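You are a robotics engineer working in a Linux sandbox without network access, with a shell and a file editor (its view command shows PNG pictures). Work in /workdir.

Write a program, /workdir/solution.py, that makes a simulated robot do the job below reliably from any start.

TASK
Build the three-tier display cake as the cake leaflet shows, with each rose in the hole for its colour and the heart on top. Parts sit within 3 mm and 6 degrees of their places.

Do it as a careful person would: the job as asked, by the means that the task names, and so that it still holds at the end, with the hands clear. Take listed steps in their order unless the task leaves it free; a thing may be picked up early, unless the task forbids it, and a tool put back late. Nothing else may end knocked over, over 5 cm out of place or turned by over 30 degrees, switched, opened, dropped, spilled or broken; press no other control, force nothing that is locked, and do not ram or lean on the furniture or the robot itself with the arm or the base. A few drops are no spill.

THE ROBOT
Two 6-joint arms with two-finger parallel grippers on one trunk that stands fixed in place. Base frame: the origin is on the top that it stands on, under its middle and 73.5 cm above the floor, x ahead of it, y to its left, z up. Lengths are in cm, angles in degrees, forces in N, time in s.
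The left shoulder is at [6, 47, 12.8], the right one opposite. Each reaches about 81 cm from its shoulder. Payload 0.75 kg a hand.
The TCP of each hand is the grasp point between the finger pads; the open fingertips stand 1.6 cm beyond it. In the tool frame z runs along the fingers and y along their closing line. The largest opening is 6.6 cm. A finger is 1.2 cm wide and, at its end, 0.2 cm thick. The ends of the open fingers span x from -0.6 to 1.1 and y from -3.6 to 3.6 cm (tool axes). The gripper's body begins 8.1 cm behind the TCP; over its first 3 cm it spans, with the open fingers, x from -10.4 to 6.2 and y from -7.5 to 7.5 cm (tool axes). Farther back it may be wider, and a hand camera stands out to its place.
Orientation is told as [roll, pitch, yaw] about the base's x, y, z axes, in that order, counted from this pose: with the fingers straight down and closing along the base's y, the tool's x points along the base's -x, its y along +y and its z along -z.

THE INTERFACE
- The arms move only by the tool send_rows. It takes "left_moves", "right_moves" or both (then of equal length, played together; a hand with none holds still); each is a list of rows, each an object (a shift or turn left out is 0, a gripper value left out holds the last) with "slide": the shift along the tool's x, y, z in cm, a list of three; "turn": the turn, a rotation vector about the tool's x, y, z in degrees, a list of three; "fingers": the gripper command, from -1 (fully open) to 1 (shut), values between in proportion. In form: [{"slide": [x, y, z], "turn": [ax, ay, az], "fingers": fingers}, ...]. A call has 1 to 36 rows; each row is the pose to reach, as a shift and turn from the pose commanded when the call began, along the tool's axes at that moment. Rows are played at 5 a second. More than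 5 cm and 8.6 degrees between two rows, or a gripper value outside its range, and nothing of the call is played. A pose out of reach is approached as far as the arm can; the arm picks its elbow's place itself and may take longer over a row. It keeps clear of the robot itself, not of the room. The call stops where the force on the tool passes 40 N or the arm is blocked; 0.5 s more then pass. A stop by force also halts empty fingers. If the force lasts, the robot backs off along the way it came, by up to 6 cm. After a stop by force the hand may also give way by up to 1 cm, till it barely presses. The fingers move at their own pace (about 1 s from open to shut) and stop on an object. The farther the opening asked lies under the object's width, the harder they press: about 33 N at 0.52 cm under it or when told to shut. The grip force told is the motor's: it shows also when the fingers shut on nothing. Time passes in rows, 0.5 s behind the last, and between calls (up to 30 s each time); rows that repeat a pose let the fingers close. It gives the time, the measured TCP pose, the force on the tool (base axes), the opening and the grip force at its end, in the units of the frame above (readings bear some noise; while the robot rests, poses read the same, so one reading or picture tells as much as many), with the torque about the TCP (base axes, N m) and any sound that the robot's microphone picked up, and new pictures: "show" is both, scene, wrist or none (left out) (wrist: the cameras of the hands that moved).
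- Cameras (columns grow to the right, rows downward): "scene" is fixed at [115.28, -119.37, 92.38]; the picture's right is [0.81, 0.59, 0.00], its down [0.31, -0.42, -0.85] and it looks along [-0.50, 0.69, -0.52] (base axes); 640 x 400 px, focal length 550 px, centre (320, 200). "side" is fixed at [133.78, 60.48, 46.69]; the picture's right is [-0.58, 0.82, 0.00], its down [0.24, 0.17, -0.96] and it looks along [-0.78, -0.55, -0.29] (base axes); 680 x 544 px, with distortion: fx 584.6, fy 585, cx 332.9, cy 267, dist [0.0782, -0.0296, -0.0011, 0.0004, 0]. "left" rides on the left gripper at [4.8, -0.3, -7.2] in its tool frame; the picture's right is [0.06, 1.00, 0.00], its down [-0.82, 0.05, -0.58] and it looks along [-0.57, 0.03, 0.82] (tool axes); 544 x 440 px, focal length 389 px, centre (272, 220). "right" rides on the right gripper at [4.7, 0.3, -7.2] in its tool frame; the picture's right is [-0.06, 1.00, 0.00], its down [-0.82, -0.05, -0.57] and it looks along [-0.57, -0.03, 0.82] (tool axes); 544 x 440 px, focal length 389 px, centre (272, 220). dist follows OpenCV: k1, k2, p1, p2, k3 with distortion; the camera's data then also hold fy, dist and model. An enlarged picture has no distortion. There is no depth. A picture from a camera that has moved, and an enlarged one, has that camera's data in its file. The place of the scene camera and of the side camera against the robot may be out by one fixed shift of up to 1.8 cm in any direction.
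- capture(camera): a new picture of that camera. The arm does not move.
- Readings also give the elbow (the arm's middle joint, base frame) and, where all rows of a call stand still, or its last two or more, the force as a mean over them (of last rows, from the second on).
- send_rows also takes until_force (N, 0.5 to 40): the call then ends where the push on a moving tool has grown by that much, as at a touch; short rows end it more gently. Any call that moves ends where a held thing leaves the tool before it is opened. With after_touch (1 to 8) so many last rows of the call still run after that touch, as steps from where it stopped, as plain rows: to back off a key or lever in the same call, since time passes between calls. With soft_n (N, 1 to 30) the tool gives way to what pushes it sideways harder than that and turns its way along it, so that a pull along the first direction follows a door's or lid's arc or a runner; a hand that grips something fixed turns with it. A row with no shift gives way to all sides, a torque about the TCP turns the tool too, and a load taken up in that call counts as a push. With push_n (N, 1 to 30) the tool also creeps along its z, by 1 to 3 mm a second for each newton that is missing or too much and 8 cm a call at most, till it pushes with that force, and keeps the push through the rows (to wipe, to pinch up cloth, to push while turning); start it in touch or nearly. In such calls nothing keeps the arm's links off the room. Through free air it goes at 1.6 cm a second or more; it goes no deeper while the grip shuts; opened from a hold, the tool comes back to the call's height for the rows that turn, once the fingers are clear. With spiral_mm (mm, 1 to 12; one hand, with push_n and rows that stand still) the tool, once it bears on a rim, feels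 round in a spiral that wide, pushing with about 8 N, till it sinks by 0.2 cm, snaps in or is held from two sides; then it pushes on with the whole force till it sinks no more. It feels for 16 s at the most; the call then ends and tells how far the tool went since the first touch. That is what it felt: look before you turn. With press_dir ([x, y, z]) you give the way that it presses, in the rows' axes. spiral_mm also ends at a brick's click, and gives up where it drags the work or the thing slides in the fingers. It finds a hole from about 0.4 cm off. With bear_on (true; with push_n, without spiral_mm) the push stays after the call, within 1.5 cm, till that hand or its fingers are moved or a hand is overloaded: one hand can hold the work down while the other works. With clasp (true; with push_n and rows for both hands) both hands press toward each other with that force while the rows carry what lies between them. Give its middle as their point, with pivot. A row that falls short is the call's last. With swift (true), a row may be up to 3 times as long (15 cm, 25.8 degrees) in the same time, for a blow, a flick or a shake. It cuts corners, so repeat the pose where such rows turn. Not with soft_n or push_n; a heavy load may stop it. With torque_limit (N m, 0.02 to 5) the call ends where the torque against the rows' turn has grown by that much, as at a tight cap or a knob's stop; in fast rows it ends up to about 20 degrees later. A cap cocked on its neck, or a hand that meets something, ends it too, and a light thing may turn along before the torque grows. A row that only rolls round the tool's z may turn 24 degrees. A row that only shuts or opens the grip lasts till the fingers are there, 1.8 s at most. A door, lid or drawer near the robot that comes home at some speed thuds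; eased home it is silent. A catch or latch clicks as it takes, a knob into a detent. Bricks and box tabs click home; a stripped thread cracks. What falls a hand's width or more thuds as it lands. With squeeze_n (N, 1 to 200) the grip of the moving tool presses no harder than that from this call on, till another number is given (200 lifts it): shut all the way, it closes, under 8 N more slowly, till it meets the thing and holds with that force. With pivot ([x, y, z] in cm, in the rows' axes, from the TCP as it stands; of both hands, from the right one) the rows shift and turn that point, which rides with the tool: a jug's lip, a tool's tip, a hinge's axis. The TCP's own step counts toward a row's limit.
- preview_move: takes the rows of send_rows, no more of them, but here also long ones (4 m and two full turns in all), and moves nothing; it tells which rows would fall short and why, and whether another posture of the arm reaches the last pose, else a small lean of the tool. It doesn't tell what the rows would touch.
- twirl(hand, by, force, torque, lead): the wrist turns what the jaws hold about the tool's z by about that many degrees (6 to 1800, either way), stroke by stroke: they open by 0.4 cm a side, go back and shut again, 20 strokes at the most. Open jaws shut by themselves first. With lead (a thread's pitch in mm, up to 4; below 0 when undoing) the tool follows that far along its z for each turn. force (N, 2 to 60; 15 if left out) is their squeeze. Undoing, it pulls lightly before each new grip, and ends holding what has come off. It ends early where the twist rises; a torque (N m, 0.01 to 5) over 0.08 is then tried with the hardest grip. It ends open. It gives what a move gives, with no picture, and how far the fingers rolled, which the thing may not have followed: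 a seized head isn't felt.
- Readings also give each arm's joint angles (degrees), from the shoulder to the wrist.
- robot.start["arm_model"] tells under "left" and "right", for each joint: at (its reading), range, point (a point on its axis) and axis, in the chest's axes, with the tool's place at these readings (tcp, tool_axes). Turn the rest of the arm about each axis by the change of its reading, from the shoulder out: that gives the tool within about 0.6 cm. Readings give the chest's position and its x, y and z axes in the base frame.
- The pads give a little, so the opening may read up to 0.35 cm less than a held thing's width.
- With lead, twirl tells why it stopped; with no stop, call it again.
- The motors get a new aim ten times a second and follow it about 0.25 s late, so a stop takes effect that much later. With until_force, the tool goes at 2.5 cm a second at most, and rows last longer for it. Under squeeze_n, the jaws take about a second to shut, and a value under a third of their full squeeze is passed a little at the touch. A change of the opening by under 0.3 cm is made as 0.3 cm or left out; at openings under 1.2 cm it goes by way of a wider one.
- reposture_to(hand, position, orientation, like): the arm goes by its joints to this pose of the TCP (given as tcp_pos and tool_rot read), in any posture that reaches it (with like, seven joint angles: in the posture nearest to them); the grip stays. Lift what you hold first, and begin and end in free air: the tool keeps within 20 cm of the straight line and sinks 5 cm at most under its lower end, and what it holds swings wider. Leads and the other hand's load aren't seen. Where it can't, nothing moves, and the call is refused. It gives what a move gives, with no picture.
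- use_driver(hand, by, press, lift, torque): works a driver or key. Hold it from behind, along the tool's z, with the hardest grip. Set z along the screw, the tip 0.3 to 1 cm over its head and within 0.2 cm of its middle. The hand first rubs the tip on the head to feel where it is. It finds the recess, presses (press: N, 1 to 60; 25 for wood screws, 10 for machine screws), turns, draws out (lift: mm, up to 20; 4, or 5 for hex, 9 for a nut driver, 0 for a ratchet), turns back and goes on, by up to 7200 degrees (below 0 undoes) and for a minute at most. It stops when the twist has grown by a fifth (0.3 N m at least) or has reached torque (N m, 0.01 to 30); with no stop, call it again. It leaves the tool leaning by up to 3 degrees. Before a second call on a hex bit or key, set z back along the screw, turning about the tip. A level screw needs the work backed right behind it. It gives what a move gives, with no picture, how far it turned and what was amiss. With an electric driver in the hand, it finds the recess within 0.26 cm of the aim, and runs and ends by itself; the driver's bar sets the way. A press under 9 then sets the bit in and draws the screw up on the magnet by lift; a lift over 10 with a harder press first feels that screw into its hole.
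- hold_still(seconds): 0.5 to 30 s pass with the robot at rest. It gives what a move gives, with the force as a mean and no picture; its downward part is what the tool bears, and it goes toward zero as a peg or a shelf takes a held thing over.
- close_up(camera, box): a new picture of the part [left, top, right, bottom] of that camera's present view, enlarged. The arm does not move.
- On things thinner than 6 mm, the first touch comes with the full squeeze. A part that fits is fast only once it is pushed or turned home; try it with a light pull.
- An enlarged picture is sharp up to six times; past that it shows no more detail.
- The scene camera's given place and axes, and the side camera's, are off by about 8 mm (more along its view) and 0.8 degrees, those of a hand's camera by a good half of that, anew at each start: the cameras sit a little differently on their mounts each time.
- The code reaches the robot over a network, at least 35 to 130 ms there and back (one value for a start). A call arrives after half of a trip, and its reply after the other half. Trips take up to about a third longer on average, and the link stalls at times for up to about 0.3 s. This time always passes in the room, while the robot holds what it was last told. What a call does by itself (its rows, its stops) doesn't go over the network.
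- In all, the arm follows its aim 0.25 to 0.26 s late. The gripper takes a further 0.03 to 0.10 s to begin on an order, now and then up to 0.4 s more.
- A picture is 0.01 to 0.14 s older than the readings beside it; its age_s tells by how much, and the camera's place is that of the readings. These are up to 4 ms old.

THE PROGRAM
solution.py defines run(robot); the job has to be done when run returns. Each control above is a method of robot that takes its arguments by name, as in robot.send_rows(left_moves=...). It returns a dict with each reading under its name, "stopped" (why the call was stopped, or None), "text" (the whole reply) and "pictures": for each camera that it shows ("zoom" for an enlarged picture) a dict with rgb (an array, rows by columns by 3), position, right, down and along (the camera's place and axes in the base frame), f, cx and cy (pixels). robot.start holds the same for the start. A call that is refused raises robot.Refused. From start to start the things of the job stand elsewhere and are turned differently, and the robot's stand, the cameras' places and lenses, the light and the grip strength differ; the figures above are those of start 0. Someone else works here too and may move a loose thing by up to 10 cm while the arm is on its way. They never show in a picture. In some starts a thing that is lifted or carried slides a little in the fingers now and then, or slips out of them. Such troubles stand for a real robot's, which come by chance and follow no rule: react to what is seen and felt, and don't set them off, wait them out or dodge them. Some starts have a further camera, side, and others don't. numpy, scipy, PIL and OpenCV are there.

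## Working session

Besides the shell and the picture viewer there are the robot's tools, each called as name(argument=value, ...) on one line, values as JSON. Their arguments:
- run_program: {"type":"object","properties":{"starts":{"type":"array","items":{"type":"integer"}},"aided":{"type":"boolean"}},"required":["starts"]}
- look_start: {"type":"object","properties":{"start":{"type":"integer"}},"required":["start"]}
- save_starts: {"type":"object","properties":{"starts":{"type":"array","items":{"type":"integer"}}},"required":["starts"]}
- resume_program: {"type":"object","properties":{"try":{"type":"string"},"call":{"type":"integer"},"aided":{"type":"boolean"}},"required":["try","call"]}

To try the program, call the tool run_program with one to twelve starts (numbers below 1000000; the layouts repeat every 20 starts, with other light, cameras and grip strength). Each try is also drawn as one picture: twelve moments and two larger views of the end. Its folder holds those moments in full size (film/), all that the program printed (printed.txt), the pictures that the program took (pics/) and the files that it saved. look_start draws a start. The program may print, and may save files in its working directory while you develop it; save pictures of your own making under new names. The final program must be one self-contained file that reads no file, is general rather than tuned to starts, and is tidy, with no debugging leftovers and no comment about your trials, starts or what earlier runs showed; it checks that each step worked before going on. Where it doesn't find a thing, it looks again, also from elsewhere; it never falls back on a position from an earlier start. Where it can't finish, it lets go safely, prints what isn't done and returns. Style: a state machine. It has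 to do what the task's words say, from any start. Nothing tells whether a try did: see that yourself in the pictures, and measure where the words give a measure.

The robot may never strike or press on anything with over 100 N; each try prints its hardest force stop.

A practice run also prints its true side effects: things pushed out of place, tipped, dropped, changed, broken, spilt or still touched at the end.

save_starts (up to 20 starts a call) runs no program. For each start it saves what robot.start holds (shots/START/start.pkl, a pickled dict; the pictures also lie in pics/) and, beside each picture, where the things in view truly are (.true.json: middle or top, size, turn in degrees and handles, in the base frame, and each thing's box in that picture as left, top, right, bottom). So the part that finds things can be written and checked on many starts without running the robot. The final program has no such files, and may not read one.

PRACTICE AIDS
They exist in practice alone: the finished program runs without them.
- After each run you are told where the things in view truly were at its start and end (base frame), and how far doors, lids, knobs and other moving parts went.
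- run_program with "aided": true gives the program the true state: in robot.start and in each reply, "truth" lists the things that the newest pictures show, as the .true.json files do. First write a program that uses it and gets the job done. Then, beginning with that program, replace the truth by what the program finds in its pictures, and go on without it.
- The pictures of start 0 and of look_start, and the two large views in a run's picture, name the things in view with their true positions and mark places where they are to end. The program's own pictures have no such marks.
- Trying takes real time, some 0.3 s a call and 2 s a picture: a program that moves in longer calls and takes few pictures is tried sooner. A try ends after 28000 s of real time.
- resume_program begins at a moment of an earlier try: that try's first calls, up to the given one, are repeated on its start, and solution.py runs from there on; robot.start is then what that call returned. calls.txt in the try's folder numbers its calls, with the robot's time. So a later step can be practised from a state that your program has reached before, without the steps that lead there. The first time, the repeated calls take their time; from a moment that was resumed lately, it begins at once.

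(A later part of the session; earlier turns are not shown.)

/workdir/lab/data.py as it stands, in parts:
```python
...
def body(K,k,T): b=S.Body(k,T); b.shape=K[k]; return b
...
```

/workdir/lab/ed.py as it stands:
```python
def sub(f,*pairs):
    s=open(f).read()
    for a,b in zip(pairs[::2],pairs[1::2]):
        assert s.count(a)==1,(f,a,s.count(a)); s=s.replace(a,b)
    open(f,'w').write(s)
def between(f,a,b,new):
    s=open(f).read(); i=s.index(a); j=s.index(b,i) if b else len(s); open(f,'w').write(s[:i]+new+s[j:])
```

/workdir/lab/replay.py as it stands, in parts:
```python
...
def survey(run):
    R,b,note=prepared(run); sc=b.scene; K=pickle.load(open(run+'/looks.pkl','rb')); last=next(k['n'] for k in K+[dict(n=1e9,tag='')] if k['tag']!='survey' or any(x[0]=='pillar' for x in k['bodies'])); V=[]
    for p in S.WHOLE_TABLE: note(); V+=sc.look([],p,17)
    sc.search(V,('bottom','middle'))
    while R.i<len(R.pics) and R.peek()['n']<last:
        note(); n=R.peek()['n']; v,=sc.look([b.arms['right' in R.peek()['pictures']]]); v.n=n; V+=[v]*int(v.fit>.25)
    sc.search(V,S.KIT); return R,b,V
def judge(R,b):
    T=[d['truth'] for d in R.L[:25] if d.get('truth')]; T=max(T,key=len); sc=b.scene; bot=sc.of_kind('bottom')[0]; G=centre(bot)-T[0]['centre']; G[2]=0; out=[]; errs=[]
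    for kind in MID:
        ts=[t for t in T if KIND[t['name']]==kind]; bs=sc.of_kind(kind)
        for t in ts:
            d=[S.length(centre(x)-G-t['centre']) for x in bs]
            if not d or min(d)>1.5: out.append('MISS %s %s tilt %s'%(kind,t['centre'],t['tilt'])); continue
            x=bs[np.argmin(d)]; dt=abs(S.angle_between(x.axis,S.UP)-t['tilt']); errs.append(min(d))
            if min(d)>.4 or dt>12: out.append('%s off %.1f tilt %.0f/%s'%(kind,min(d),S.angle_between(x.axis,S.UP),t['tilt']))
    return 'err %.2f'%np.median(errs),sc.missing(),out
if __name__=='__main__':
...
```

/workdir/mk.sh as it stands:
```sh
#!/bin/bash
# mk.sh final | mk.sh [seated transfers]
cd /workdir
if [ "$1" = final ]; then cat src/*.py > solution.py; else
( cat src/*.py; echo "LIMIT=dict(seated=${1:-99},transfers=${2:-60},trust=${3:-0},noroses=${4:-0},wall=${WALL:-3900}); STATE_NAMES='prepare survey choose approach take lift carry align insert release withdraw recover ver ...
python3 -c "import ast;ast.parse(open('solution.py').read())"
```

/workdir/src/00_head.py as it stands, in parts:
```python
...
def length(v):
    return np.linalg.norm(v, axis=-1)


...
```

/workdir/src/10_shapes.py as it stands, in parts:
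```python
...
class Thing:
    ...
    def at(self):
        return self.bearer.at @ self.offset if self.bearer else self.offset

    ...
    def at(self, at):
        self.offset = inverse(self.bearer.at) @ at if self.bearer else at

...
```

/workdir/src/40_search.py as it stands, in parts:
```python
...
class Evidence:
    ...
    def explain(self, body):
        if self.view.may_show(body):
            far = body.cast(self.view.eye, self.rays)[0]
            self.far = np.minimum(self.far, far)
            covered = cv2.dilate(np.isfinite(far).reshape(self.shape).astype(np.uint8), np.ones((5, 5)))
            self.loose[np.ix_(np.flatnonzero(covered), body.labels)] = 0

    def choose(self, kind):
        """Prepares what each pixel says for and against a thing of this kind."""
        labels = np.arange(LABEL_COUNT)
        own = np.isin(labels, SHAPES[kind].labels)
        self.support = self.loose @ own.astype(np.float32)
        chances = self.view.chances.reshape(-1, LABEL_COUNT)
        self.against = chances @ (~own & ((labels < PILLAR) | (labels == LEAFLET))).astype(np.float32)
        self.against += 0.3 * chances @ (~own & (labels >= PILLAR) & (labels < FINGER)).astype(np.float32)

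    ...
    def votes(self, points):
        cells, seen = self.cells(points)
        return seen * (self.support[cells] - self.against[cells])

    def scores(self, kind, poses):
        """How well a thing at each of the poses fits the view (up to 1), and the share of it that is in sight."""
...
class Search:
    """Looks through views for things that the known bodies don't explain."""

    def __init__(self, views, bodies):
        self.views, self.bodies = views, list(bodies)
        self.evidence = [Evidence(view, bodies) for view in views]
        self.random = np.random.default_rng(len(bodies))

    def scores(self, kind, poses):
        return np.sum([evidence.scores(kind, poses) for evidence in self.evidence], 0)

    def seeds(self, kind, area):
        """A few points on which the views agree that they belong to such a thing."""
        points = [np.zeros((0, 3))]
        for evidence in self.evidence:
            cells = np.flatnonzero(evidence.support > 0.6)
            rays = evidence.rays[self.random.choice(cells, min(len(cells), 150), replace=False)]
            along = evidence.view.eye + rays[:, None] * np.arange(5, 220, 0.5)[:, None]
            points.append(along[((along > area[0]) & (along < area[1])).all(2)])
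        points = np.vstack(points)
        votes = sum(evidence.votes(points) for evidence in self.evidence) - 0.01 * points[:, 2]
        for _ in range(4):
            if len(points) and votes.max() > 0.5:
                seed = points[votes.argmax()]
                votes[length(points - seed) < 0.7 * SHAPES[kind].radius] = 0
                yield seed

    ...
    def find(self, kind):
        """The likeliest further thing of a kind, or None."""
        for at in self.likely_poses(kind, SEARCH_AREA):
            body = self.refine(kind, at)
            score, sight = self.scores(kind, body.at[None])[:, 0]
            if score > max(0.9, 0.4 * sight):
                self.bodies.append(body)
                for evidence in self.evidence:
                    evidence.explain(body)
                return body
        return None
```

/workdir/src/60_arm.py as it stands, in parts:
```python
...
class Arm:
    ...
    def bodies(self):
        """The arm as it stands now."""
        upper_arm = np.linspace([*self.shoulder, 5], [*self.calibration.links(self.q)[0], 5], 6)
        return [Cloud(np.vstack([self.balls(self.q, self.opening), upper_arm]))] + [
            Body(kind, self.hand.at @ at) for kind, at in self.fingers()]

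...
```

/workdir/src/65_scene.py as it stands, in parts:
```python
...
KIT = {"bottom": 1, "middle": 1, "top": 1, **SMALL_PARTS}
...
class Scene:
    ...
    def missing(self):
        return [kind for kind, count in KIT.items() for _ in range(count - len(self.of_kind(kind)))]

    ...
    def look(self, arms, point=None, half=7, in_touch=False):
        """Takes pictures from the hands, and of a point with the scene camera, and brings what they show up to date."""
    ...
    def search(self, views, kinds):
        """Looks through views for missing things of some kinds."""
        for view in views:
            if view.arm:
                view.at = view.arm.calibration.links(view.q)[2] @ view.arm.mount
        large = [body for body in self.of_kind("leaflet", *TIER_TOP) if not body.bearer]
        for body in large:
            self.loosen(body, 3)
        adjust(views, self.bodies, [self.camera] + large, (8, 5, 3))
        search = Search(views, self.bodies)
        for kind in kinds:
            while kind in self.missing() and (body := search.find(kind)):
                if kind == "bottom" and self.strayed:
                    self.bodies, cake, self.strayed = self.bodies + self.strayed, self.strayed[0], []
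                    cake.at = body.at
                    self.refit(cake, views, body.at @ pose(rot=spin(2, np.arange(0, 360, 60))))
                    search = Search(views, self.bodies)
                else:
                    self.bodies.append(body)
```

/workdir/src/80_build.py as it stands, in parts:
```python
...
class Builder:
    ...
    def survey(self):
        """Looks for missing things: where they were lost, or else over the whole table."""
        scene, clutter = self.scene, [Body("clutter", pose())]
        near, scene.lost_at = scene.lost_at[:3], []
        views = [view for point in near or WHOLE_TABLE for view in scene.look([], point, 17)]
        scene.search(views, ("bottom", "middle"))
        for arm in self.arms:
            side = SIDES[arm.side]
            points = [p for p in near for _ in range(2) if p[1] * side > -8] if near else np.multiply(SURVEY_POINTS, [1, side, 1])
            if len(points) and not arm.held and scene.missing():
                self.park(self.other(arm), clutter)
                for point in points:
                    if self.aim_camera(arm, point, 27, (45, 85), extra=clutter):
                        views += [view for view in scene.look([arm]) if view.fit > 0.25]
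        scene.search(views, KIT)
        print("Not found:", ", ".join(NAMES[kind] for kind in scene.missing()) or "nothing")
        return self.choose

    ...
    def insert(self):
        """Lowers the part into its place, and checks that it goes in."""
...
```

View /workdir/v/a.png

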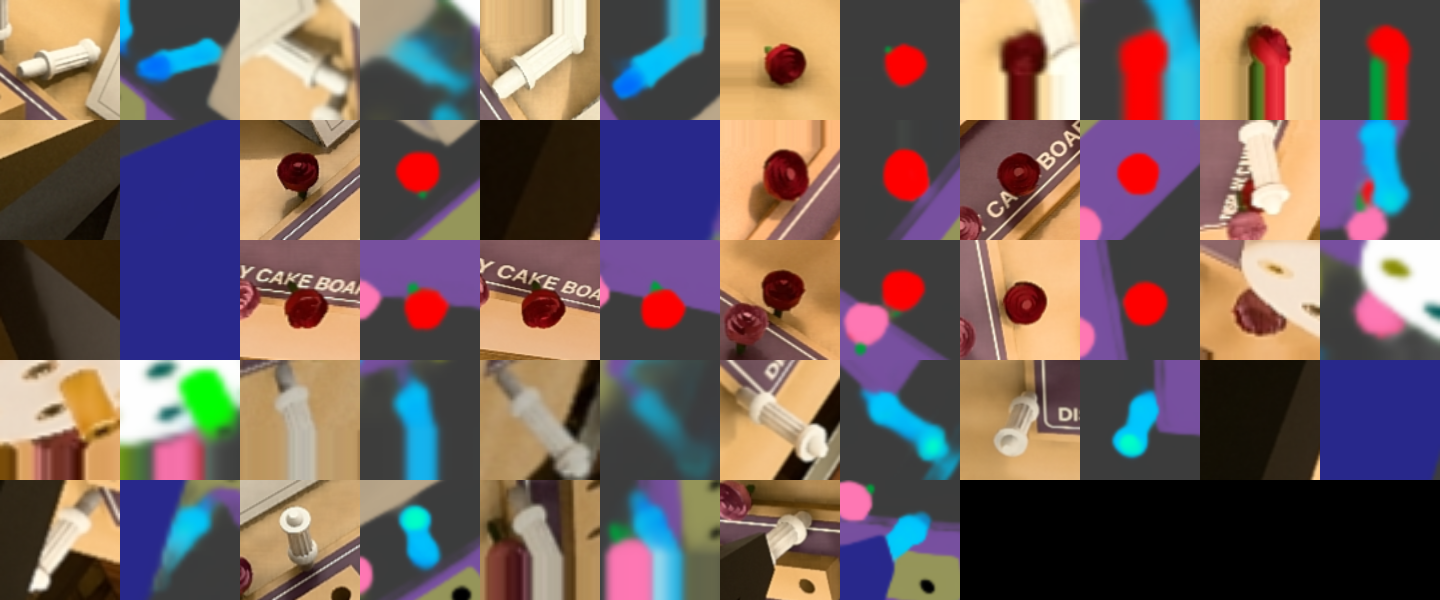

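```bash
cd /workdir && cat > /tmp/e.py <<'E'
import sys; sys.path.insert(0,'lab')
from ed import *
sub('src/40_search.py',
'''        self.support = self.loose @ own.astype(np.float32)
''','''        self.support = self.loose @ own.astype(np.float32)
        self.sign = self.loose @ (own & (labels != STEM)).astype(np.float32)  # all roses have the same stem
''',
'return seen * (self.support[cells] - self.against[cells])','return seen * (self.sign[cells] - 0.7 * self.against[cells])',
'cells = np.flatnonzero(evidence.support > 0.6)','cells = np.flatnonzero(evidence.sign > 0.6)',
'''    """Looks through views for things that the known bodies don't explain."""
''','''    """Looks through views for things that the known bodies don't explain.  `hints` are spots worth a closer look."""
''',
'self.views, self.bodies = views, list(bodies)','self.views, self.bodies, self.hints = views, list(bodies), []',
'''            score, sight = self.scores(kind, body.at[None])[:, 0]
            if score > max(0.9, 0.4 * sight):
''','''            score, sight = self.scores(kind, np.array([at, body.at])).mean(1)
            if score > max(0.9, 0.35 * sight):
''',
'''                return body
        return None''','''                return body
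            if score > 0.4 and all(length(hint - body.middle) > 6 for hint in self.hints):
                self.hints.append(body.middle)
        return None''')
sub('src/65_scene.py','''"""Looks through views for missing things of some kinds."""''','''"""Looks through views for missing things of some kinds.  It returns spots where those still missing may be."""''',
'''                else:
                    self.bodies.append(body)
''','''                else:
                    self.bodies.append(body)
        return search.hints
''')
sub('src/80_build.py','''        scene.search(views, KIT)
''','''        hints = scene.search(views, KIT)
        scene.lost_at += [] if near else hints
''',
'''"""Looks for missing things: where they were lost, or else over the whole table."""''','''"""Looks for missing things: where they were lost or glimpsed, or else over the whole table."""''')
sub('lab/replay.py','sc.search(V,S.KIT); return','sc.hints=sc.search(V,S.KIT); return',"sc.missing(),out","sc.missing(),out,[h.round() for h in sc.hints]")
E
python3 /tmp/e.py && cd lab && (python3 replay.py 019 > /tmp/r1.txt & python3 replay.py 018 > /tmp/r2.txt; wait; cat /tmp/r1.txt /tmp/r2.txt)
```

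```text
019_start120 err 0.06 [] [] [] t24
019_start121 err 0.04 [] [] [] t26
019_start124 err 0.03 [] ['red off 0.7 tilt 41/0'] [] t24
019_start126 err 0.04 [] [] [] t24
019_start127 err 0.10 [] [] [] t23
019_start130 err 0.07 [] [] [] t21
019_start139 err 0.04 [] [] [] t26
018_start101 err 0.04 [] [] [] t23
018_start103 err 0.05 [] [] [] t21
018_start105 err 0.05 [] ['pink off 0.4 tilt 13/0', 'yellow off 0.2 tilt 15/0'] [] t27
018_start108 err 0.05 ['pillar'] ['MISS pillar [60.1, -40.1, 4.5] tilt 0'] [array([ 61., -40.,   5.])] t23
018_start111 err 0.03 [] [] [] t25
018_start113 err 0.04 [] [] [] t23
018_start114 err 0.04 [] [] [] t22
018_start115 err 0.14 [] [] [] t21
```

```bash
cd /workdir && WALL=4800 ./mk.sh 99 30 0 0 && free -m && cat lab/tr.sh
```

```text
               total        used        free      shared  buff/cache   available
Mem:            3984         387        3330          13         502        3597
Swap:              0           0           0
#!/bin/bash
# condensed trace
grep -v "^   look" /workdir/runs/$1*/trace.txt | grep -v "\] \(take\|lift\|align\|insert\|release\|withdraw\|choose\|carry\|prepare\)" | grep -v "takes a .* to the cake" | sed 's/ cpu[0-9]*//; s/ tool z.*->/ ->/; s/  */ /g' | awk '/sits in its place/{printf " OK"; next}{printf "\n%s",$0}END{print ""}' | cut -c1-${2:-170}
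```

run_program(starts=[142,149,152,156,157,158,160,164], aided=true)

```text
start 142: the program ran to its end; ended at 1512 s after 1080 calls; force stops 0; side effects: dc rose8 is still touched; picture: runs/020_start142/film.png
truly, at the start (base frame, cm): bottom tier middle [53.5, 2.1, 4.1], turned 96.0 degrees; pillar middle [50.9, -27.3, 4.5], turned -156.0 degrees; pillar middle [36.9, -21.6, 4.5], turned 95.0 degrees; pillar middle [60.0, -33.4, 4.5], turned 9.0 degrees; pillar middle [36.5, -27.4, 4.5], turned -94.0 degrees; pillar middle [66.8, -19.0, 4.5], turned 37.0 degrees; red rose middle [69.2, -25.2, 1.7], turned 165.0 degrees; red rose middle [51.2, -22.0, 3.0], turned 118.0 degrees; middle tier middle [43.5, 22.5, 4.9], turned 90.0 degrees; red rose middle [69.5, 27.7, 1.8], turned -133.0 degrees; pink rose middle [68.0, -1.0, 3.0], turned 73.0 degrees; pink rose middle [43.8, -22.9, 2.6], turned -142.0 degrees; pillar middle [39.1, -36.1, 3.3], turned -5.0 degrees; pink rose middle [53.3, 21.0, 3.0], turned 63.0 degrees; yellow rose middle [56.9, -29.8, 2.3], turned 89.0 degrees; yellow rose middle [51.8, -13.3, 3.0], turned -114.0 degrees
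truly, at the end (base frame, cm): bottom tier middle [53.5, 2.1, 4.1], turned 96.0 degrees; pillar middle [48.9, 1.7, 8.5], turned -113.0 degrees; pillar middle [55.3, 6.3, 8.5], turned -143.0 degrees; pillar middle [55.1, -0.2, 17.6], turned 34.0 degrees; pillar middle [50.5, 1.8, 17.6], turned -99.0 degrees; pillar middle [56.2, -1.6, 8.5], turned 58.0 degrees; red rose middle [45.9, 1.4, 7.2], turned 150.0 degrees; red rose middle [58.0, -4.1, 7.2], turned -164.0 degrees; middle tier middle [53.4, 2.1, 14.7], turned -24.0 degrees; red rose middle [56.6, 9.0, 7.2], turned 77.0 degrees; pink rose middle [65.2, 2.6, 3.0], turned 12.0 degrees; pink rose middle [50.3, -4.9, 7.2], turned -118.0 degrees; pillar middle [54.6, 4.8, 17.6], turned -10.0 degrees; pink rose middle [49.1, 8.2, 7.2], turned 68.0 degrees; yellow rose middle [56.9, -29.8, 2.3], turned 89.0 degrees; yellow rose middle [50.9, 5.7, 16.3], turned -39.0 degrees
seated 13 visits {'survey': 4, 'approach': 29, 'recover': 32} calls 1080 cpu 264 MB 377

start 149: the program ran to its end; ended at 1164 s after 789 calls; force stops 0; side effects: none; picture: runs/020_start149/film.png
truly, at the start (base frame, cm): bottom tier middle [42.5, 2.5, 4.1], turned 90.0 degrees; pillar middle [32.2, -22.9, 4.5], turned -6.0 degrees; pillar middle [40.4, -19.7, 4.0], turned -101.0 degrees; pillar middle [32.7, -16.2, 4.5], turned -172.0 degrees; pillar middle [42.0, -35.3, 4.5], turned -88.0 degrees; pillar middle [31.9, -10.8, 4.5], turned -136.0 degrees; red rose middle [63.0, -11.1, 3.0], turned 20.0 degrees; red rose middle [59.8, -35.3, 3.0], turned 8.0 degrees; middle tier middle [40.7, 23.4, 4.9], turned 47.0 degrees; red rose middle [57.1, 19.6, 3.0], turned -136.0 degrees; pink rose middle [33.9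, -35.1, 3.0], turned -137.0 degrees; pink rose middle [47.6, -35.4, 3.0], turned -130.0 degrees; pillar middle [51.1, -22.4, 4.5], turned -4.0 degrees; pink rose middle [61.3, 7.3, 3.0], turned 16.0 degrees; yellow rose middle [56.9, 10.3, 3.0], turned -95.0 degrees; yellow rose middle [62.2, -25.3, 3.0], turned 140.0 degrees
truly, at the end (base frame, cm): bottom tier middle [42.5, 2.5, 4.1], turned 90.0 degrees; pillar middle [44.9, 6.5, 8.5], turned -31.0 degrees; pillar middle [39.6, 2.4, 17.6], turned -68.0 degrees; pillar middle [44.8, -1.5, 8.5], turned 171.0 degrees; pillar middle [44.0, 5.0, 17.6], turned 46.0 degrees; pillar middle [44.0, 0.0, 17.6], turned -142.0 degrees; red rose middle [46.3, -4.1, 7.2], turned 109.0 degrees; red rose middle [34.9, 2.5, 7.2], turned 15.0 degrees; middle tier middle [42.6, 2.5, 14.7], turned -29.0 degrees; red rose middle [46.3, 9.0, 7.2], turned 114.0 degrees; pink rose middle [50.2, 2.5, 7.2], turned -7.0 degrees; pink rose middle [38.7, -4.1, 7.2], turned -96.0 degrees; pillar middle [37.9, 2.5, 8.5], turned 97.0 degrees; pink rose middle [38.7, 9.0, 7.2], turned 15.0 degrees; yellow rose middle [40.3, 6.2, 16.3], turned -108.0 degrees; yellow rose middle [40.5, -1.3, 16.3], turned 172.0 degrees
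seated 18 visits {'survey': 2, 'approach': 19, 'recover': 0} calls 789 cpu 193 MB 387

start 152: the program ran to its end; ended at 1054 s after 734 calls; force stops 0; side effects: none; picture: runs/020_start152/film.png
truly, at the start (base frame, cm): bottom tier middle [42.5, 2.5, 4.1], turned 90.0 degrees; pillar middle [31.2, -31.1, 4.5], turned -29.0 degrees; pillar middle [47.6, -35.0, 4.5], turned -69.0 degrees; pillar middle [61.4, -25.8, 4.5], turned -1.0 degrees; pillar middle [63.6, -18.8, 4.5], turned 15.0 degrees; pillar middle [41.3, -34.0, 4.5], turned 22.0 degrees; red rose middle [62.0, -14.2, 3.0], turned -89.0 degrees; red rose middle [61.2, -33.4, 3.0], turned 165.0 degrees; middle tier middle [41.5, 23.6, 4.9], turned 92.0 degrees; red rose middle [59.7, 11.3, 3.0], turned -120.0 degrees; pink rose middle [32.6, -18.2, 3.0], turned 13.0 degrees; pink rose middle [51.5, -22.5, 2.9], turned -161.0 degrees; pillar middle [41.5, -12.8, 4.5], turned -84.0 degrees; pink rose middle [56.1, 35.4, 3.0], turned 82.0 degrees; yellow rose middle [52.2, -14.2, 3.0], turned 41.0 degrees; yellow rose middle [57.2, -9.4, 3.0], turned 176.0 degrees
truly, at the end (base frame, cm): bottom tier middle [42.5, 2.5, 4.1], turned 90.0 degrees; pillar middle [44.1, 0.0, 17.6], turned 84.0 degrees; pillar middle [44.0, 5.0, 17.6], turned 92.0 degrees; pillar middle [44.8, -1.5, 8.5], turned 48.0 degrees; pillar middle [37.9, 2.5, 8.5], turned 55.0 degrees; pillar middle [39.7, 2.5, 17.6], turned -17.0 degrees; red rose middle [35.0, 2.5, 7.2], turned -127.0 degrees; red rose middle [46.3, -4.0, 7.2], turned -139.0 degrees; middle tier middle [42.6, 2.5, 14.7], turned 90.0 degrees; red rose middle [46.3, 9.1, 7.2], turned -152.0 degrees; pink rose middle [38.7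, -4.1, 7.2], turned -8.0 degrees; pink rose middle [35.7, -11.4, 2.4], turned 72.0 degrees; pillar middle [44.8, 6.5, 8.5], turned -56.0 degrees; pink rose middle [38.8, 9.1, 7.2], turned 78.0 degrees; yellow rose middle [47.0, 2.5, 16.3], turned 76.0 degrees; yellow rose middle [40.4, -1.3, 16.3], turned -163.0 degrees
seated 16 visits {'survey': 5, 'approach': 18, 'recover': 4} calls 734 cpu 202 MB 389

start 156: the program ran to its end; ended at 1162 s after 786 calls; force stops 0; side effects: none; picture: runs/020_start156/film.png
truly, at the start (base frame, cm): bottom tier middle [47.5, 2.5, 4.1], turned 90.0 degrees; pillar middle [45.3, -35.3, 4.5], turned -35.0 degrees; pillar middle [64.7, -20.0, 4.5], turned 126.0 degrees; pillar middle [44.0, -30.9, 4.5], turned 84.0 degrees; pillar middle [37.2, -36.4, 3.3], turned 119.0 degrees; pillar middle [61.2, -13.9, 4.5], turned -92.0 degrees; red rose middle [41.7, -13.6, 3.0], turned 126.0 degrees; red rose middle [37.9, -22.7, 3.0], turned 149.0 degrees; middle tier middle [43.5, 22.5, 4.9], turned 90.0 degrees; red rose middle [50.3, 40.3, 3.0], turned 90.0 degrees; pink rose middle [68.9, -32.5, 3.0], turned -79.0 degrees; pink rose middle [65.0, 7.3, 3.0], turned 60.0 degrees; pillar middle [37.9, -10.5, 4.5], turned -175.0 degrees; pink rose middle [68.1, 29.8, 3.0], turned -117.0 degrees; yellow rose middle [36.4, -30.8, 3.0], turned 24.0 degrees; yellow rose middle [45.0, -11.4, 3.0], turned 52.0 degrees
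truly, at the end (base frame, cm): bottom tier middle [47.5, 2.5, 4.1], turned 90.0 degrees; pillar middle [48.9, 5.0, 17.6], turned 142.0 degrees; pillar middle [49.8, 6.5, 8.5], turned 148.0 degrees; pillar middle [49.8, -1.5, 8.5], turned 170.0 degrees; pillar middle [44.5, 2.5, 17.6], turned 129.0 degrees; pillar middle [42.9, 2.5, 8.5], turned -62.0 degrees; red rose middle [51.4, -4.1, 7.2], turned -65.0 degrees; red rose middle [39.9, 2.5, 7.2], turned 175.0 degrees; middle tier middle [47.5, 2.5, 14.7], turned -150.0 degrees; red rose middle [51.3, 9.0, 7.2], turned 111.0 degrees; pink rose middle [43.7, -4.1, 7.2], turned -27.0 degrees; pink rose middle [43.7, 9.0, 7.2], turned 21.0 degrees; pillar middle [48.9, 0.0, 17.6], turned -175.0 degrees; pink rose middle [55.1, 2.5, 7.2], turned -96.0 degrees; yellow rose middle [51.9, 2.6, 16.3], turned 97.0 degrees; yellow rose middle [45.3, -1.3, 16.3], turned 62.0 degrees
seated 18 visits {'survey': 2, 'approach': 20, 'recover': 0} calls 786 cpu 238 MB 390

start 157: the program ran to its end; ended at 968 s after 701 calls; force stops 0; side effects: none; picture: runs/020_start157/film.png
truly, at the start (base frame, cm): bottom tier middle [47.5, 2.5, 4.1], turned 90.0 degrees; pillar middle [51.1, -23.8, 4.5], turned -19.0 degrees; pillar middle [50.5, -41.7, 1.0], turned -179.0 degrees; pillar middle [65.6, -3.4, 4.5], turned 146.0 degrees; pillar middle [36.6, -29.0, 4.5], turned 20.0 degrees; pillar middle [36.5, -23.9, 4.5], turned -10.0 degrees; red rose middle [58.3, -34.4, 3.0], turned 77.0 degrees; red rose middle [65.6, -35.4, 3.0], turned 4.0 degrees; middle tier middle [43.5, 22.5, 4.9], turned 90.0 degrees; red rose middle [67.8, 32.8, 3.0], turned -34.0 degrees; pink rose middle [37.6, -14.5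, 3.0], turned -28.0 degrees; pink rose middle [50.7, -15.0, 2.3], turned -84.0 degrees; pillar middle [56.0, -24.5, 4.5], turned 48.0 degrees; pink rose middle [45.5, 39.3, 3.0], turned -172.0 degrees; yellow rose middle [69.5, 3.4, 1.8], turned -104.0 degrees; yellow rose middle [47.2, -13.4, 3.0], turned -43.0 degrees
truly, at the end (base frame, cm): bottom tier middle [47.5, 2.5, 4.1], turned 90.0 degrees; pillar middle [49.9, 6.5, 8.5], turned 69.0 degrees; pillar middle [49.1, 5.0, 17.6], turned -79.0 degrees; pillar middle [44.7, 2.4, 17.6], turned -175.0 degrees; pillar middle [49.0, -0.1, 17.6], turned 17.0 degrees; pillar middle [49.8, -1.5, 8.5], turned -75.0 degrees; red rose middle [51.3, -4.1, 7.2], turned 113.0 degrees; red rose middle [39.9, 2.5, 7.2], turned 86.0 degrees; middle tier middle [47.6, 2.5, 14.7], turned -150.0 degrees; red rose middle [51.3, 9.0, 7.2], turned -66.0 degrees; pink rose middle [55.1, 2.5, 7.2], turned -54.0 degrees; pink rose middle [43.7, -4.0, 7.2], turned -117.0 degrees; pillar middle [42.9, 2.5, 8.5], turned 117.0 degrees; pink rose middle [43.7, 9.1, 7.2], turned -151.0 degrees; yellow rose middle [45.3, 6.2, 16.3], turned -124.0 degrees; yellow rose middle [52.0, 2.4, 16.3], turned -76.0 degrees
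seated 18 visits {'survey': 1, 'approach': 18, 'recover': 0} calls 701 cpu 174 MB 389

start 158: the program ran to its end; ended at 1211 s after 875 calls; force stops 0; side effects: none; picture: runs/020_start158/film.png
truly, at the start (base frame, cm): bottom tier middle [42.5, -2.5, 4.1], turned 90.0 degrees; pillar middle [61.5, -33.6, 4.5], turned -149.0 degrees; pillar middle [62.8, -28.6, 4.5], turned 168.0 degrees; pillar middle [60.1, -1.9, 4.5], turned -93.0 degrees; pillar middle [31.6, -19.5, 4.5], turned 96.0 degrees; pillar middle [59.7, -23.5, 4.5], turned 119.0 degrees; red rose middle [52.0, -25.6, 2.9], turned 170.0 degrees; red rose middle [59.6, -15.9, 3.0], turned 101.0 degrees; middle tier middle [39.8, 18.0, 4.9], turned -162.0 degrees; red rose middle [64.5, 22.8, 1.8], turned 0.0 degrees; pink rose middle [42.8, -18.9, 3.0], turned -18.0 degrees; pink rose middle [47.7, -19.6, 3.0], turned -1.0 degrees; pillar middle [34.6, -40.1, 4.5], turned 90.0 degrees; pink rose middle [60.7, 28.6, 3.0], turned -75.0 degrees; yellow rose middle [63.9, -6.7, 3.0], turned 92.0 degrees; yellow rose middle [52.3, -18.6, 3.0], turned -64.0 degrees
truly, at the end (base frame, cm): bottom tier middle [42.5, -2.5, 4.1], turned 90.0 degrees; pillar middle [37.9, -2.5, 8.5], turned -106.0 degrees; pillar middle [39.6, -2.4, 17.6], turned -130.0 degrees; pillar middle [44.0, 0.0, 17.6], turned -105.0 degrees; pillar middle [44.8, -6.5, 8.5], turned 87.0 degrees; pillar middle [44.9, 1.5, 8.5], turned 160.0 degrees; red rose middle [46.3, -9.0, 7.2], turned 18.0 degrees; red rose middle [34.9, -2.5, 7.2], turned 62.0 degrees; middle tier middle [42.6, -2.5, 14.7], turned 89.0 degrees; red rose middle [46.3, 4.1, 7.2], turned -103.0 degrees; pink rose middle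 [38.8, -9.1, 7.2], turned -4.0 degrees; pink rose middle [38.7, 4.1, 7.2], turned 9.0 degrees; pillar middle [44.0, -5.0, 17.6], turned 74.0 degrees; pink rose middle [50.1, -2.5, 7.2], turned -19.0 degrees; yellow rose middle [47.0, -2.5, 16.3], turned 126.0 degrees; yellow rose middle [40.3, -6.2, 16.3], turned -45.0 degrees
seated 18 visits {'survey': 1, 'approach': 22, 'recover': 2} calls 875 cpu 228 MB 415

start 160: the program ran to its end; ended at 1083 s after 785 calls; force stops 0; side effects: none; picture: runs/020_start160/film.png
truly, at the start (base frame, cm): bottom tier middle [47.0, -0.9, 4.1], turned 69.0 degrees; pillar middle [46.7, -30.8, 3.6], turned -113.0 degrees; pillar middle [57.9, -20.6, 3.0], turned -26.0 degrees; pillar middle [45.2, -41.9, 1.0], turned 5.0 degrees; pillar middle [46.4, -26.6, 3.3], turned -16.0 degrees; pillar middle [52.2, -23.6, 4.5], turned 88.0 degrees; red rose middle [62.5, -24.6, 3.0], turned -82.0 degrees; red rose middle [50.7, -36.1, 1.8], turned -91.0 degrees; middle tier middle [38.5, 22.5, 4.9], turned 90.0 degrees; red rose middle [56.1, 24.4, 3.0], turned -63.0 degrees; pink rose middle [51.8, -32.1, 2.3], turned -61.0 degrees; pink rose middle [30.2, -25.4, 1.8], turned 66.0 degrees; pillar middle [62.8, -16.6, 2.2], turned -129.0 degrees; pink rose middle [64.9, 11.4, 1.8], turned -11.0 degrees; yellow rose middle [46.3, -18.6, 3.0], turned -103.0 degrees; yellow rose middle [57.4, -27.9, 3.0], turned -76.0 degrees
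truly, at the end (base frame, cm): bottom tier middle [47.0, -0.9, 4.1], turned 69.0 degrees; pillar middle [47.6, -3.8, 17.6], turned -134.0 degrees; pillar middle [47.8, -5.4, 8.5], turned -73.0 degrees; pillar middle [50.6, 2.0, 8.5], turned 71.0 degrees; pillar middle [44.4, 0.2, 17.6], turned 27.0 degrees; pillar middle [42.8, 0.8, 8.5], turned 176.0 degrees; red rose middle [40.0, 1.8, 7.2], turned -75.0 degrees; red rose middle [48.2, -8.4, 7.2], turned -86.0 degrees; middle tier middle [47.1, -0.9, 14.7], turned -171.0 degrees; red rose middle [53.0, 3.8, 7.2], turned 148.0 degrees; pink rose middle [54.1, -3.6, 7.2], turned 73.0 degrees; pink rose middle [41.1, -5.7, 7.2], turned 56.0 degrees; pillar middle [49.4, 0.9, 17.6], turned -152.0 degrees; pink rose middle [45.8, 6.6, 7.2], turned -27.0 degrees; yellow rose middle [51.2, -2.5, 16.3], turned -70.0 degrees; yellow rose middle [43.7, -3.6, 16.3], turned -41.0 degrees
seated 18 visits {'survey': 1, 'approach': 21, 'recover': 0} calls 785 cpu 190 MB 406

start 164: the program ran to its end; ended at 1057 s after 761 calls; force stops 0; side effects: none; picture: runs/020_start164/film.png
truly, at the start (base frame, cm): bottom tier middle [42.5, -2.5, 4.1], turned 90.0 degrees; pillar middle [45.6, -24.7, 4.5], turned -108.0 degrees; pillar middle [49.8, -21.6, 4.5], turned 36.0 degrees; pillar middle [40.4, -25.0, 4.0], turned 139.0 degrees; pillar middle [32.6, -39.6, 4.5], turned 4.0 degrees; pillar middle [59.4, -8.9, 4.5], turned -15.0 degrees; red rose middle [30.1, -31.0, 1.8], turned -65.0 degrees; red rose middle [61.8, -16.5, 3.0], turned -39.0 degrees; middle tier middle [38.5, 17.5, 4.9], turned 90.0 degrees; red rose middle [61.3, 20.1, 3.0], turned -34.0 degrees; pink rose middle [47.5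, -17.2, 3.0], turned 79.0 degrees; pink rose middle [61.6, -38.2, 3.0], turned -7.0 degrees; pillar middle [51.5, -31.5, 4.5], turned -139.0 degrees; pink rose middle [52.2, 12.2, 3.0], turned -171.0 degrees; yellow rose middle [33.4, -18.5, 3.0], turned 61.0 degrees; yellow rose middle [45.3, -32.0, 2.2], turned 60.0 degrees
truly, at the end (base frame, cm): bottom tier middle [42.5, -2.5, 4.1], turned 90.0 degrees; pillar middle [37.9, -2.5, 8.5], turned -137.0 degrees; pillar middle [44.1, -5.0, 17.6], turned 49.0 degrees; pillar middle [39.7, -2.5, 17.6], turned -173.0 degrees; pillar middle [44.0, 0.0, 17.6], turned 180.0 degrees; pillar middle [44.8, -6.5, 8.5], turned -5.0 degrees; red rose middle [34.9, -2.5, 7.2], turned 57.0 degrees; red rose middle [46.3, -9.1, 7.2], turned -4.0 degrees; middle tier middle [42.6, -2.5, 14.7], turned -150.0 degrees; red rose middle [46.3, 4.0, 7.2], turned -95.0 degrees; pink rose middle [38.7, -9.1, 7.2], turned 91.0 degrees; pink rose middle [50.1, -2.5, 7.2], turned 72.0 degrees; pillar middle [44.8, 1.5, 8.5], turned -114.0 degrees; pink rose middle [38.7, 4.1, 7.2], turned 173.0 degrees; yellow rose middle [40.4, -6.2, 16.3], turned 47.0 degrees; yellow rose middle [47.0, -2.4, 16.3], turned 156.0 degrees
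seated 18 visits {'survey': 1, 'approach': 19, 'recover': 1} calls 761 cpu 190 MB 403
```

```bash
cd /workdir && tail -22 lab/l2.py; cd lab; (nohup python3 l2.py d20a 020_start149 020_start156 020_start157 020_start158 020_start160 020_start164 020_start152 020_start142 > /tmp/l20.txt 2>&1 &) ; cd ..; lab/tr.sh 020_start142 200 | grep -v "approach.* OK$" | head -120
```

```text
                for kind,at in x['fingers']: m|=ball_mask(v,[[*S.apply(at,[0,(1 if '+' in kind else -1)*(.1+.25*z),1.2-z]),.9+.4*z] for z in(0,1,2,3.5,5)],far)&((l==S.FINGER)|(cv2.dilate((l==S.FINGER).astype(np.uint8),np.ones((9,9)))>0))&(cv2.erode((l==S.FINGER).astype(np.uint8),np.ones((7,7)))==0)
            top=[b for b in B if b.kind=='top' and b.state!='seat']
            if top and v.may_show(top[0]):
                feet=[o for o in O if o.body is top[0]]; fm=np.concatenate([o.matched()[(o.inner==S.FOOT)|(o.outer==S.FOOT)] for o in feet]+[[]])
                if len(fm)<8 or fm.mean()<.45: m|=ball_mask(v,[[*S.apply(top[0].at,p+[0,0,.3]),1] for p in 2.9*S.heading(np.arange(0,360,20))],far)&~np.isin(l,(S.ICING,S.TRIM,S.KNOB,S.PLATE,S.FINGER))
            fam=[]
            for kind,count in S.KIT.items():
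                if sum(b.kind==kind and b not in bad and not(kind=='heart' and k.get('guess')) for b in B)<count and (kind in('yellow','heart','top') or len(T)<16): fam+={'heart':[S.RED,S.HEART,S.PIN],'top':[S.ICING,S.TRIM,S.KNOB,S.PLATE]}.get(kind) or S.SHAPES[kind].labels
            if fam:
                p=cv2.resize(v.chances[...,sorted(set(fam))].sum(2),l.shape[::-1])>.5; p&=~(cv2.dilate(np.isin(l,fam).astype(np.uint8),np.ones((7,7)))>0)&np.isin(l,(S.OTHER,S.MAT,S.RACK,S.LEAFLET))
                ys,xs=np.nonzero(p); d=v.rays(np.column_stack([xs,ys])); q=v.eye+d*((v.eye[2]-2)/np.maximum(-d[:,2],1e-3))[:,None]; p[ys,xs]=(q[:,0]>15)&(q[:,0]<78)&(np.abs(q[:,1])<58)
                p=cv2.morphologyEx(p.astype(np.uint8),cv2.MORPH_OPEN,np.ones((4,4))); m|=cv2.dilate(p,cv2.getStructuringElement(cv2.MORPH_ELLIPSE,(41,41)))>0
            arm=cloud&arm_like(v.rgb)&~np.isin(l,(S.PILLAR,S.SPIGOT,S.CAP,S.ICING)); l[m]=255; l[arm]=S.FINGER; Wt.add(v.rgb,l,'%s %d %s %s'%(run.split('/')[-1],x['n'],k['tag'],x['cam'])); n+=1
            if rng.random()<SHOW: im=blend(v.rgb,l); e=cv2.morphologyEx(l,cv2.MORPH_GRADIENT,np.ones((2,2)))>0; im=np.where((l==255)[...,None],v.rgb//3,v.rgb); im[e]=(0,255,255); cv2.putText(im,'%s %d'%(run[-7:],x['n']),(3,16),0,.6,(0,0,255),2); ims.append(im[:,:544])
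    print(run,n,'pictures; held:',{k:(len(a),round(float(np.median([x[1] for x in a])),2),sum(x[2] for x in a)) for k in S.KIT for a in[[s for s in stats if s[0]==k]] if a},flush=True)
ONLY=None; SHOW=.08; CAP=dict(survey=60,align=16,insert=26,carry=16,take=14)
if __name__=='__main__':
    import time; Wt=Writer(sys.argv[1]); ims=[]; t=time.time(); o=dict(a.split('=') for a in sys.argv[2:] if '=' in a); SHOW=float(o.get('show',.04)); ONLY=o.get('only')
    for r in sys.argv[2:]:
        if '=' not in r: process(rundir(r),Wt,ims,float(o.get('keep',1)))
    Wt.close(); print(time.time()-t)
    for i in range(0,len(ims),12): wr('%s_%d.png'%(sys.argv[1],i//12),grid(ims[i:i+12],4))

[17 t23] survey
Not found: nothing
The right arm takes a pink rose to a better spot.
[42 t75] approach pink [67.55 -0.7 3.04] axis [-0.01 0. 1. ] -> [39.18 -8.16 2.54] safety 0.15 w 2.6
The fingers stopped at 0.07 cm, not at about 2.6 cm.
 REFIT pink d 4.02 176 fit 0.00 -> 0.64 0.5 [55, 56]
The left arm takes a heart to a better spot.
[57 t100] approach heart [61.2 19.28 1.89] axis [ 0.66 -0.74 -0.11] -> [57.97 17.84 1.91] safety 0.81 w 4.5
[74 t136] watch
The left arm takes a heart to a better spot.
[88 t150] approach heart [61.04 17.91 1.9 ] axis [ 0.99 0.01 -0.12] -> [57.38 19.37 1.91] safety 1.06 w 4.5
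[101 t170] watch
The left arm takes a heart to a better spot.
[116 t184] approach heart [60.07 17.71 1.92] axis [ 0.86 -0.5 -0.12] -> [58.5 20.49 1.91] safety 1.01 w 4.5
[129 t203] watch
The left arm takes a heart to a better spot.
[142 t215] approach heart [60.02 17.78 1.91] axis [ 0.49 -0.86 -0.12] -> [57.38 19.37 1.91] safety 1.10 w 4.5
[154 t235] watch
The left arm takes a heart to a better spot.
[168 t248] approach heart [59.99 17.87 1.92] axis [ 0.86 -0.49 -0.12] -> [58.5 20.49 1.91] safety 1.01 w 4.5
 STOP 178 stopped in row 7 (left hand): the held thing left the tool; the commanded pose is now the measured one
In state lift: the left arm: stopped in row 7 (left hand): the held thing left the tool; the commanded pose is now the measured one
[178 t265] recover
The heart is not where it was.
[182 t267] survey
Not found: nothing
The left arm takes a heart to a better spot.
[188 t275] approach heart [60.18 17.76 1.88] axis [ 0.88 -0.46 -0.12] -> [57.38 16.32 1.91] safety 0.83 w 4.5
 MISSED 202 [-0.1 0.09 -0.91 0.48 0.65 0.13] q [-27.31 46.97 50.78 -3.33 58.86 -0.49] err [-0.03 0.67 0.29 0.19 -0.15 -0.2 ] extra [ 0.12 -0.13 -0.3 -0.1 0.12 -0. ]
[206 t303] watch
[221 t317] approach pillar [ 36.45 -21.25 4.46] axis [-0.01 -0. 1. ] -> [54.91 6.6 5.23] safety 2.00 w 1.8
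[238 t351] watch OK
[264 t379] approach pillar [ 66.3 -18.58 4.55] axis [-0.01 0.01 1. ] -> [55.72 -1.3 5.23] safety 2.00 w 1.8
[282 t407] watch OK
[300 t425] approach pillar [ 50.43 -26.95 4.49] axis [-0. 0. 1.] -> [48.45 1.96 5.21] safety 2.00 w 1.8
[314 t447] watch OK
The left arm takes a heart to a better spot.
[330 t463] approach heart [60.16 17.79 1.86] axis [ 0.86 0.49 -0.12] -> [57.97 17.84 1.91] safety 0.83 w 4.5
 STOP 342 stopped in row 5 (left hand): the held thing left the tool; the commanded pose is now the measured one
In state take: the left arm: stopped in row 5 (left hand): the held thing left the tool; the commanded pose is now the measured one
[342 t486] recover
 REFIT heart d 1.01 12 fit 0.06 -> 0.78 0.6 [345, 346]
[347 t492] approach red [ 50.73 -21.67 2.99] axis [-0.01 -0.01 1. ] -> [57.48 -3.74 5.36] safety 1.24 w 2.6
[363 t524] watch OK
[383 t545] approach red [69.04 28.07 1.78] axis [-0. 0.02 1. ] -> [56.14 9.36 5.35] safety 1.79 w 2.6
 REFIT red d 6.81 118 fit 0.00 -> 0.50 0.5 [386, 387]
[388 t557] approach red [ 68.75 -24.78 1.76] axis [-0.47 -0.06 0.88] -> [45.47 1.65 5.32] safety 1.49 w 2.6
 MISSED 402 [ 0.33 0.07 0.85 0.19 -1. 0.29] q [ 10.11 56.84 42.45 36.8 59.64 -64.37] err [-0.03 0. -1.37 -0.02 0.47 -0.05] extra [ 0.5 0.9 -1. -0.2 0.8 0.51]
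 MISSED 403 [ 0.37 0.15 1.05 0.31 -1.23 0.3 ] q [ 10.13 56.73 42.35 36.89 59.66 -64.44] err [ 0.02 -0.11 -1.43 0.09 0.4 -0.08] extra [ 0.49 0.88 -1. -0.19 0.8 0.5 ]
In state take: something holds the right hand up
[403 t580] recover
 MISSED 404 [ 0.14 0.91 -0.31 0.14 0.5 0.95] q [ 8.2 50.21 48.26 37.6 62.27 -66.31] err [ 0.72 1.81 -2.89 -0.27 1.38 0.87] extra [0. 0. 0. 0. 0. 0.]
[407 t584] approach red [ 68.72 -24.79 1.71] axis [-0.43 -0.04 0.9 ] -> [45.44 1.7 5.32] safety 1.65 w 2.6
 MISSED 408 [ 0. 0.67 -0.49 0.04 0.24 0.95] q [ 8.16 50.2 51.14 38.32 60.36 -66.92] err [ 0.52 1.21 -1.38 0.04 0.59 -0.09] extra [ 0.26 0.6 -0.69 0.02 0.29 -0.05]
[428 t614] watch OK
[463 t651] approach pink [ 43.17 -22.49 2.65] axis [ 0.68 -0.03 0.73] -> [49.94 -4.49 5.33] safety 1.77 w 2.6
[479 t675] watch OK
[496 t693] approach pink [52.87 21.29 2.99] axis [ 0.02 -0.01 1. ] -> [48.61 8.6 5.33] safety 1.90 w 2.6
[512 t722] watch OK
[530 t740] approach red [73.97 22.9 1.61] axis [-0.33 0.81 -0.49] -> [56.15 9.37 5.34] safety 0.30 w 2.6
 REFIT red d 2.51 79 fit 0.07 -> 0.54 0.4 [543, 544]
[544 t758] lower
The red rose does not sit in its place.
The left arm takes a red rose to a better spot.
[550 t770] approach red [72.57 24.85 1.94] axis [ 0.02 -0.02 -1. ] -> [40.1 -6.56 2.54] safety 0.35 w 2.6
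 MISSED 559 [-0.27 0.14 -0.77 0.38 1.1 0. ] q [-23.35 57.51 39.21 21.9 50.36 138.65] err [ 0.04 0.27 0.51 -0.27 0.32 0.28] extra [ 0.02 -0.15 -0.25 0.27 -0.12 -0.22]
 MISSED 560 [-0.31 -0.06 -0.86 0.2 0.78 -0.41] q [-23.41 57.47 39.62 21.72 49.69 138.77] err [-0.06 -0.04 1.4 -0.18 -0.67 0.12] extra [ 0.02 -0.15 0.45 0.26 -0.11 -0.22]
[565 t799] watch
The right arm takes a red rose to a better spot.
[579 t813] approach red [41.42 -7.86 2.39] axis [ 0.53 -0.84 0.11] -> [40.1 -9.75 2.54] safety 1.04 w 2.6
[595 t844] watch
[612 t862] approach red [41.02 -8.36 2.37] axis [0.52 0.85 0.06] -> [56.21 9.32 5.33] safety 0.77 w 2.6
[631 t899] watch OK
[651 t919] survey
Not found: nothing
[655 t923] survey
Not found: nothing
[660 t929] approach middle [43.02 22.9 4.77] axis [0. 0. 1.] -> [53.01 2.44 11.01] safety 2.00 w 1.7
[674 t957] watch OK
[697 t982] approach pillar [ 38.56 -35.67 3.32] axis [ 0. -0.04 1. ] -> [54.27 5.06 14.31] safety 1.63 w 1.8
 REFIT pillar d 1.72 98 fit 0.44 -> 0.47 0.5 [703, 704]
 MISSED 713 [-0.63 0.38 -0.35 -0.14 0.42 1.07] q [ 40.95 46.25 35.77 28.36 51.22 -30.18] err [ 0.4 -0.24 0.97 0.87 0.02 -0.94] extra [ 0.35 0. 0.19 0.32 0.08 -0.4 ]
[713 t1015] watch
 MISSED 723 [ 0.11 0.11 0.82 0.75 -0.92 0.08] q [ 40.98 45.9 39.47 27.76 46.43 -29.81] err [-0. -0.13 -0.74 0.19 -0.24 -0.31] extra [ 0.31 0. 0.08 0.61 -0.01 -0.42]
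The pillar doesn't go in.
[728 t1030] watch
 MISSED 736 [ 0.08 0.03 0.86 0.48 -0.77 0.04] q [ 40.95 48.34 33.71 25.96 51.69 -30.32] err [-0.02 -0.06 -1.13 -0.19 0.3 0.09] extra [ 0.25 0.24 0.04 0.56 0.19 -0.46]
The pillar doesn't go in.
[741 t1042] watch
 MISSED 767 [-0.32 0.36 -1.26 -0.62 1.02 0.36] q [ 40.15 38.14 51.84 28.12 47.59 -33.98] err [ 0.38 0.8 0.47 0.21 -0.08 -0.04] extra [ 0.22 -0.24 -0.56 0.36 0.13 -0.46] OK
[771 t1075] approach pillar [ 59.52 -33.07 4.51] axis [-0.01 0. 1. ] -> [54.68 0.15 14.32] safety 1.71 w 1.8
[785 t1100] watch
 MISSED 797 [ 0.14 0.07 0.81 0.43 -0.63 -0.06] q [ 37.38 40.14 49.47 29.35 47.87 -37.05] err [-0.01 -0.07 -1.08 -0.27 0.31 0.33] extra [ 0.26 0.04 0.06 0.36 0.24 -0.53] OK
[806 t1122] approach pillar [ 35.99 -27.11 5.97] axis [-0.13 0.13 0.98] -> [50.13 2.23 14.3 ] safety 2.00 w 1.8
 REFIT pillar d 1.50 54 fit 0.12 -> 0.88 0.6 [809, 810]
[811 t1132] approach pillar [ 36.05 -27.07 4.47] axis [-0. 0. 1.] -> [50.13 2.23 14.3 ] safety 2.00 w 1.8
 MISSED 827 [-0.77 0.67 -0.01 0.01 0.23 1.37] q [ 42.44 34.87 52.47 25.17 50.56 -28.97] err [ 0.71 0.2 -0.38 0.58 0.58 -0.59] extra [ 0.27 0.29 -0.38 0.16 0.4 -0.33]
[827 t1160] watch OK
The left arm takes a heart to a better spot.
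[852 t1187] approach heart [60.38 18.53 2.33] axis [ 0.94 0.32 -0.08] -> [39.97 16.84 1.91] safety 1.65 w 4.5
[867 t1214] watch
[880 t1227] approach yellow [ 51.29 -13.02 3.04] axis [-0.03 -0.02 1. ] -> [50.38 6.08 14.4 ] safety 1.14 w 2.6
[896 t1260] watch OK
[951 t1321] approach yellow [64.15 37.62 2.99] axis [-0.02 -0.09 1. ] -> [57.33 2.95 14.46] safety 1.44 w 2.6
[969 t1353] watch
 MISSED 975 [-0.08 0.06 0.81 -0.18 -0.38 -0.16] q [-38.41 43.98 34.06 -7.55 60.94 -18.73] err [ 0.01 -0.31 -0.81 -0. 0.72 0.14] extra [-0.06 -0.14 0.35 -0.36 0.08 0.05]
In state align: something holds the left hand up
[975 t1359] recover
In state carry: the left arm: it has taken another posture
[979 t1368] recover
In state carry: the left arm: it has taken another posture
[983 t1375] recover
In state carry: the left arm: it has taken another posture
[987 t1379] recover
In state recover: the left arm: it has taken another posture
[988 t1381] recover
In state recover: the left arm: it has taken another posture
[989 t1383] recover
In state carry: the left arm: it has taken another posture
```

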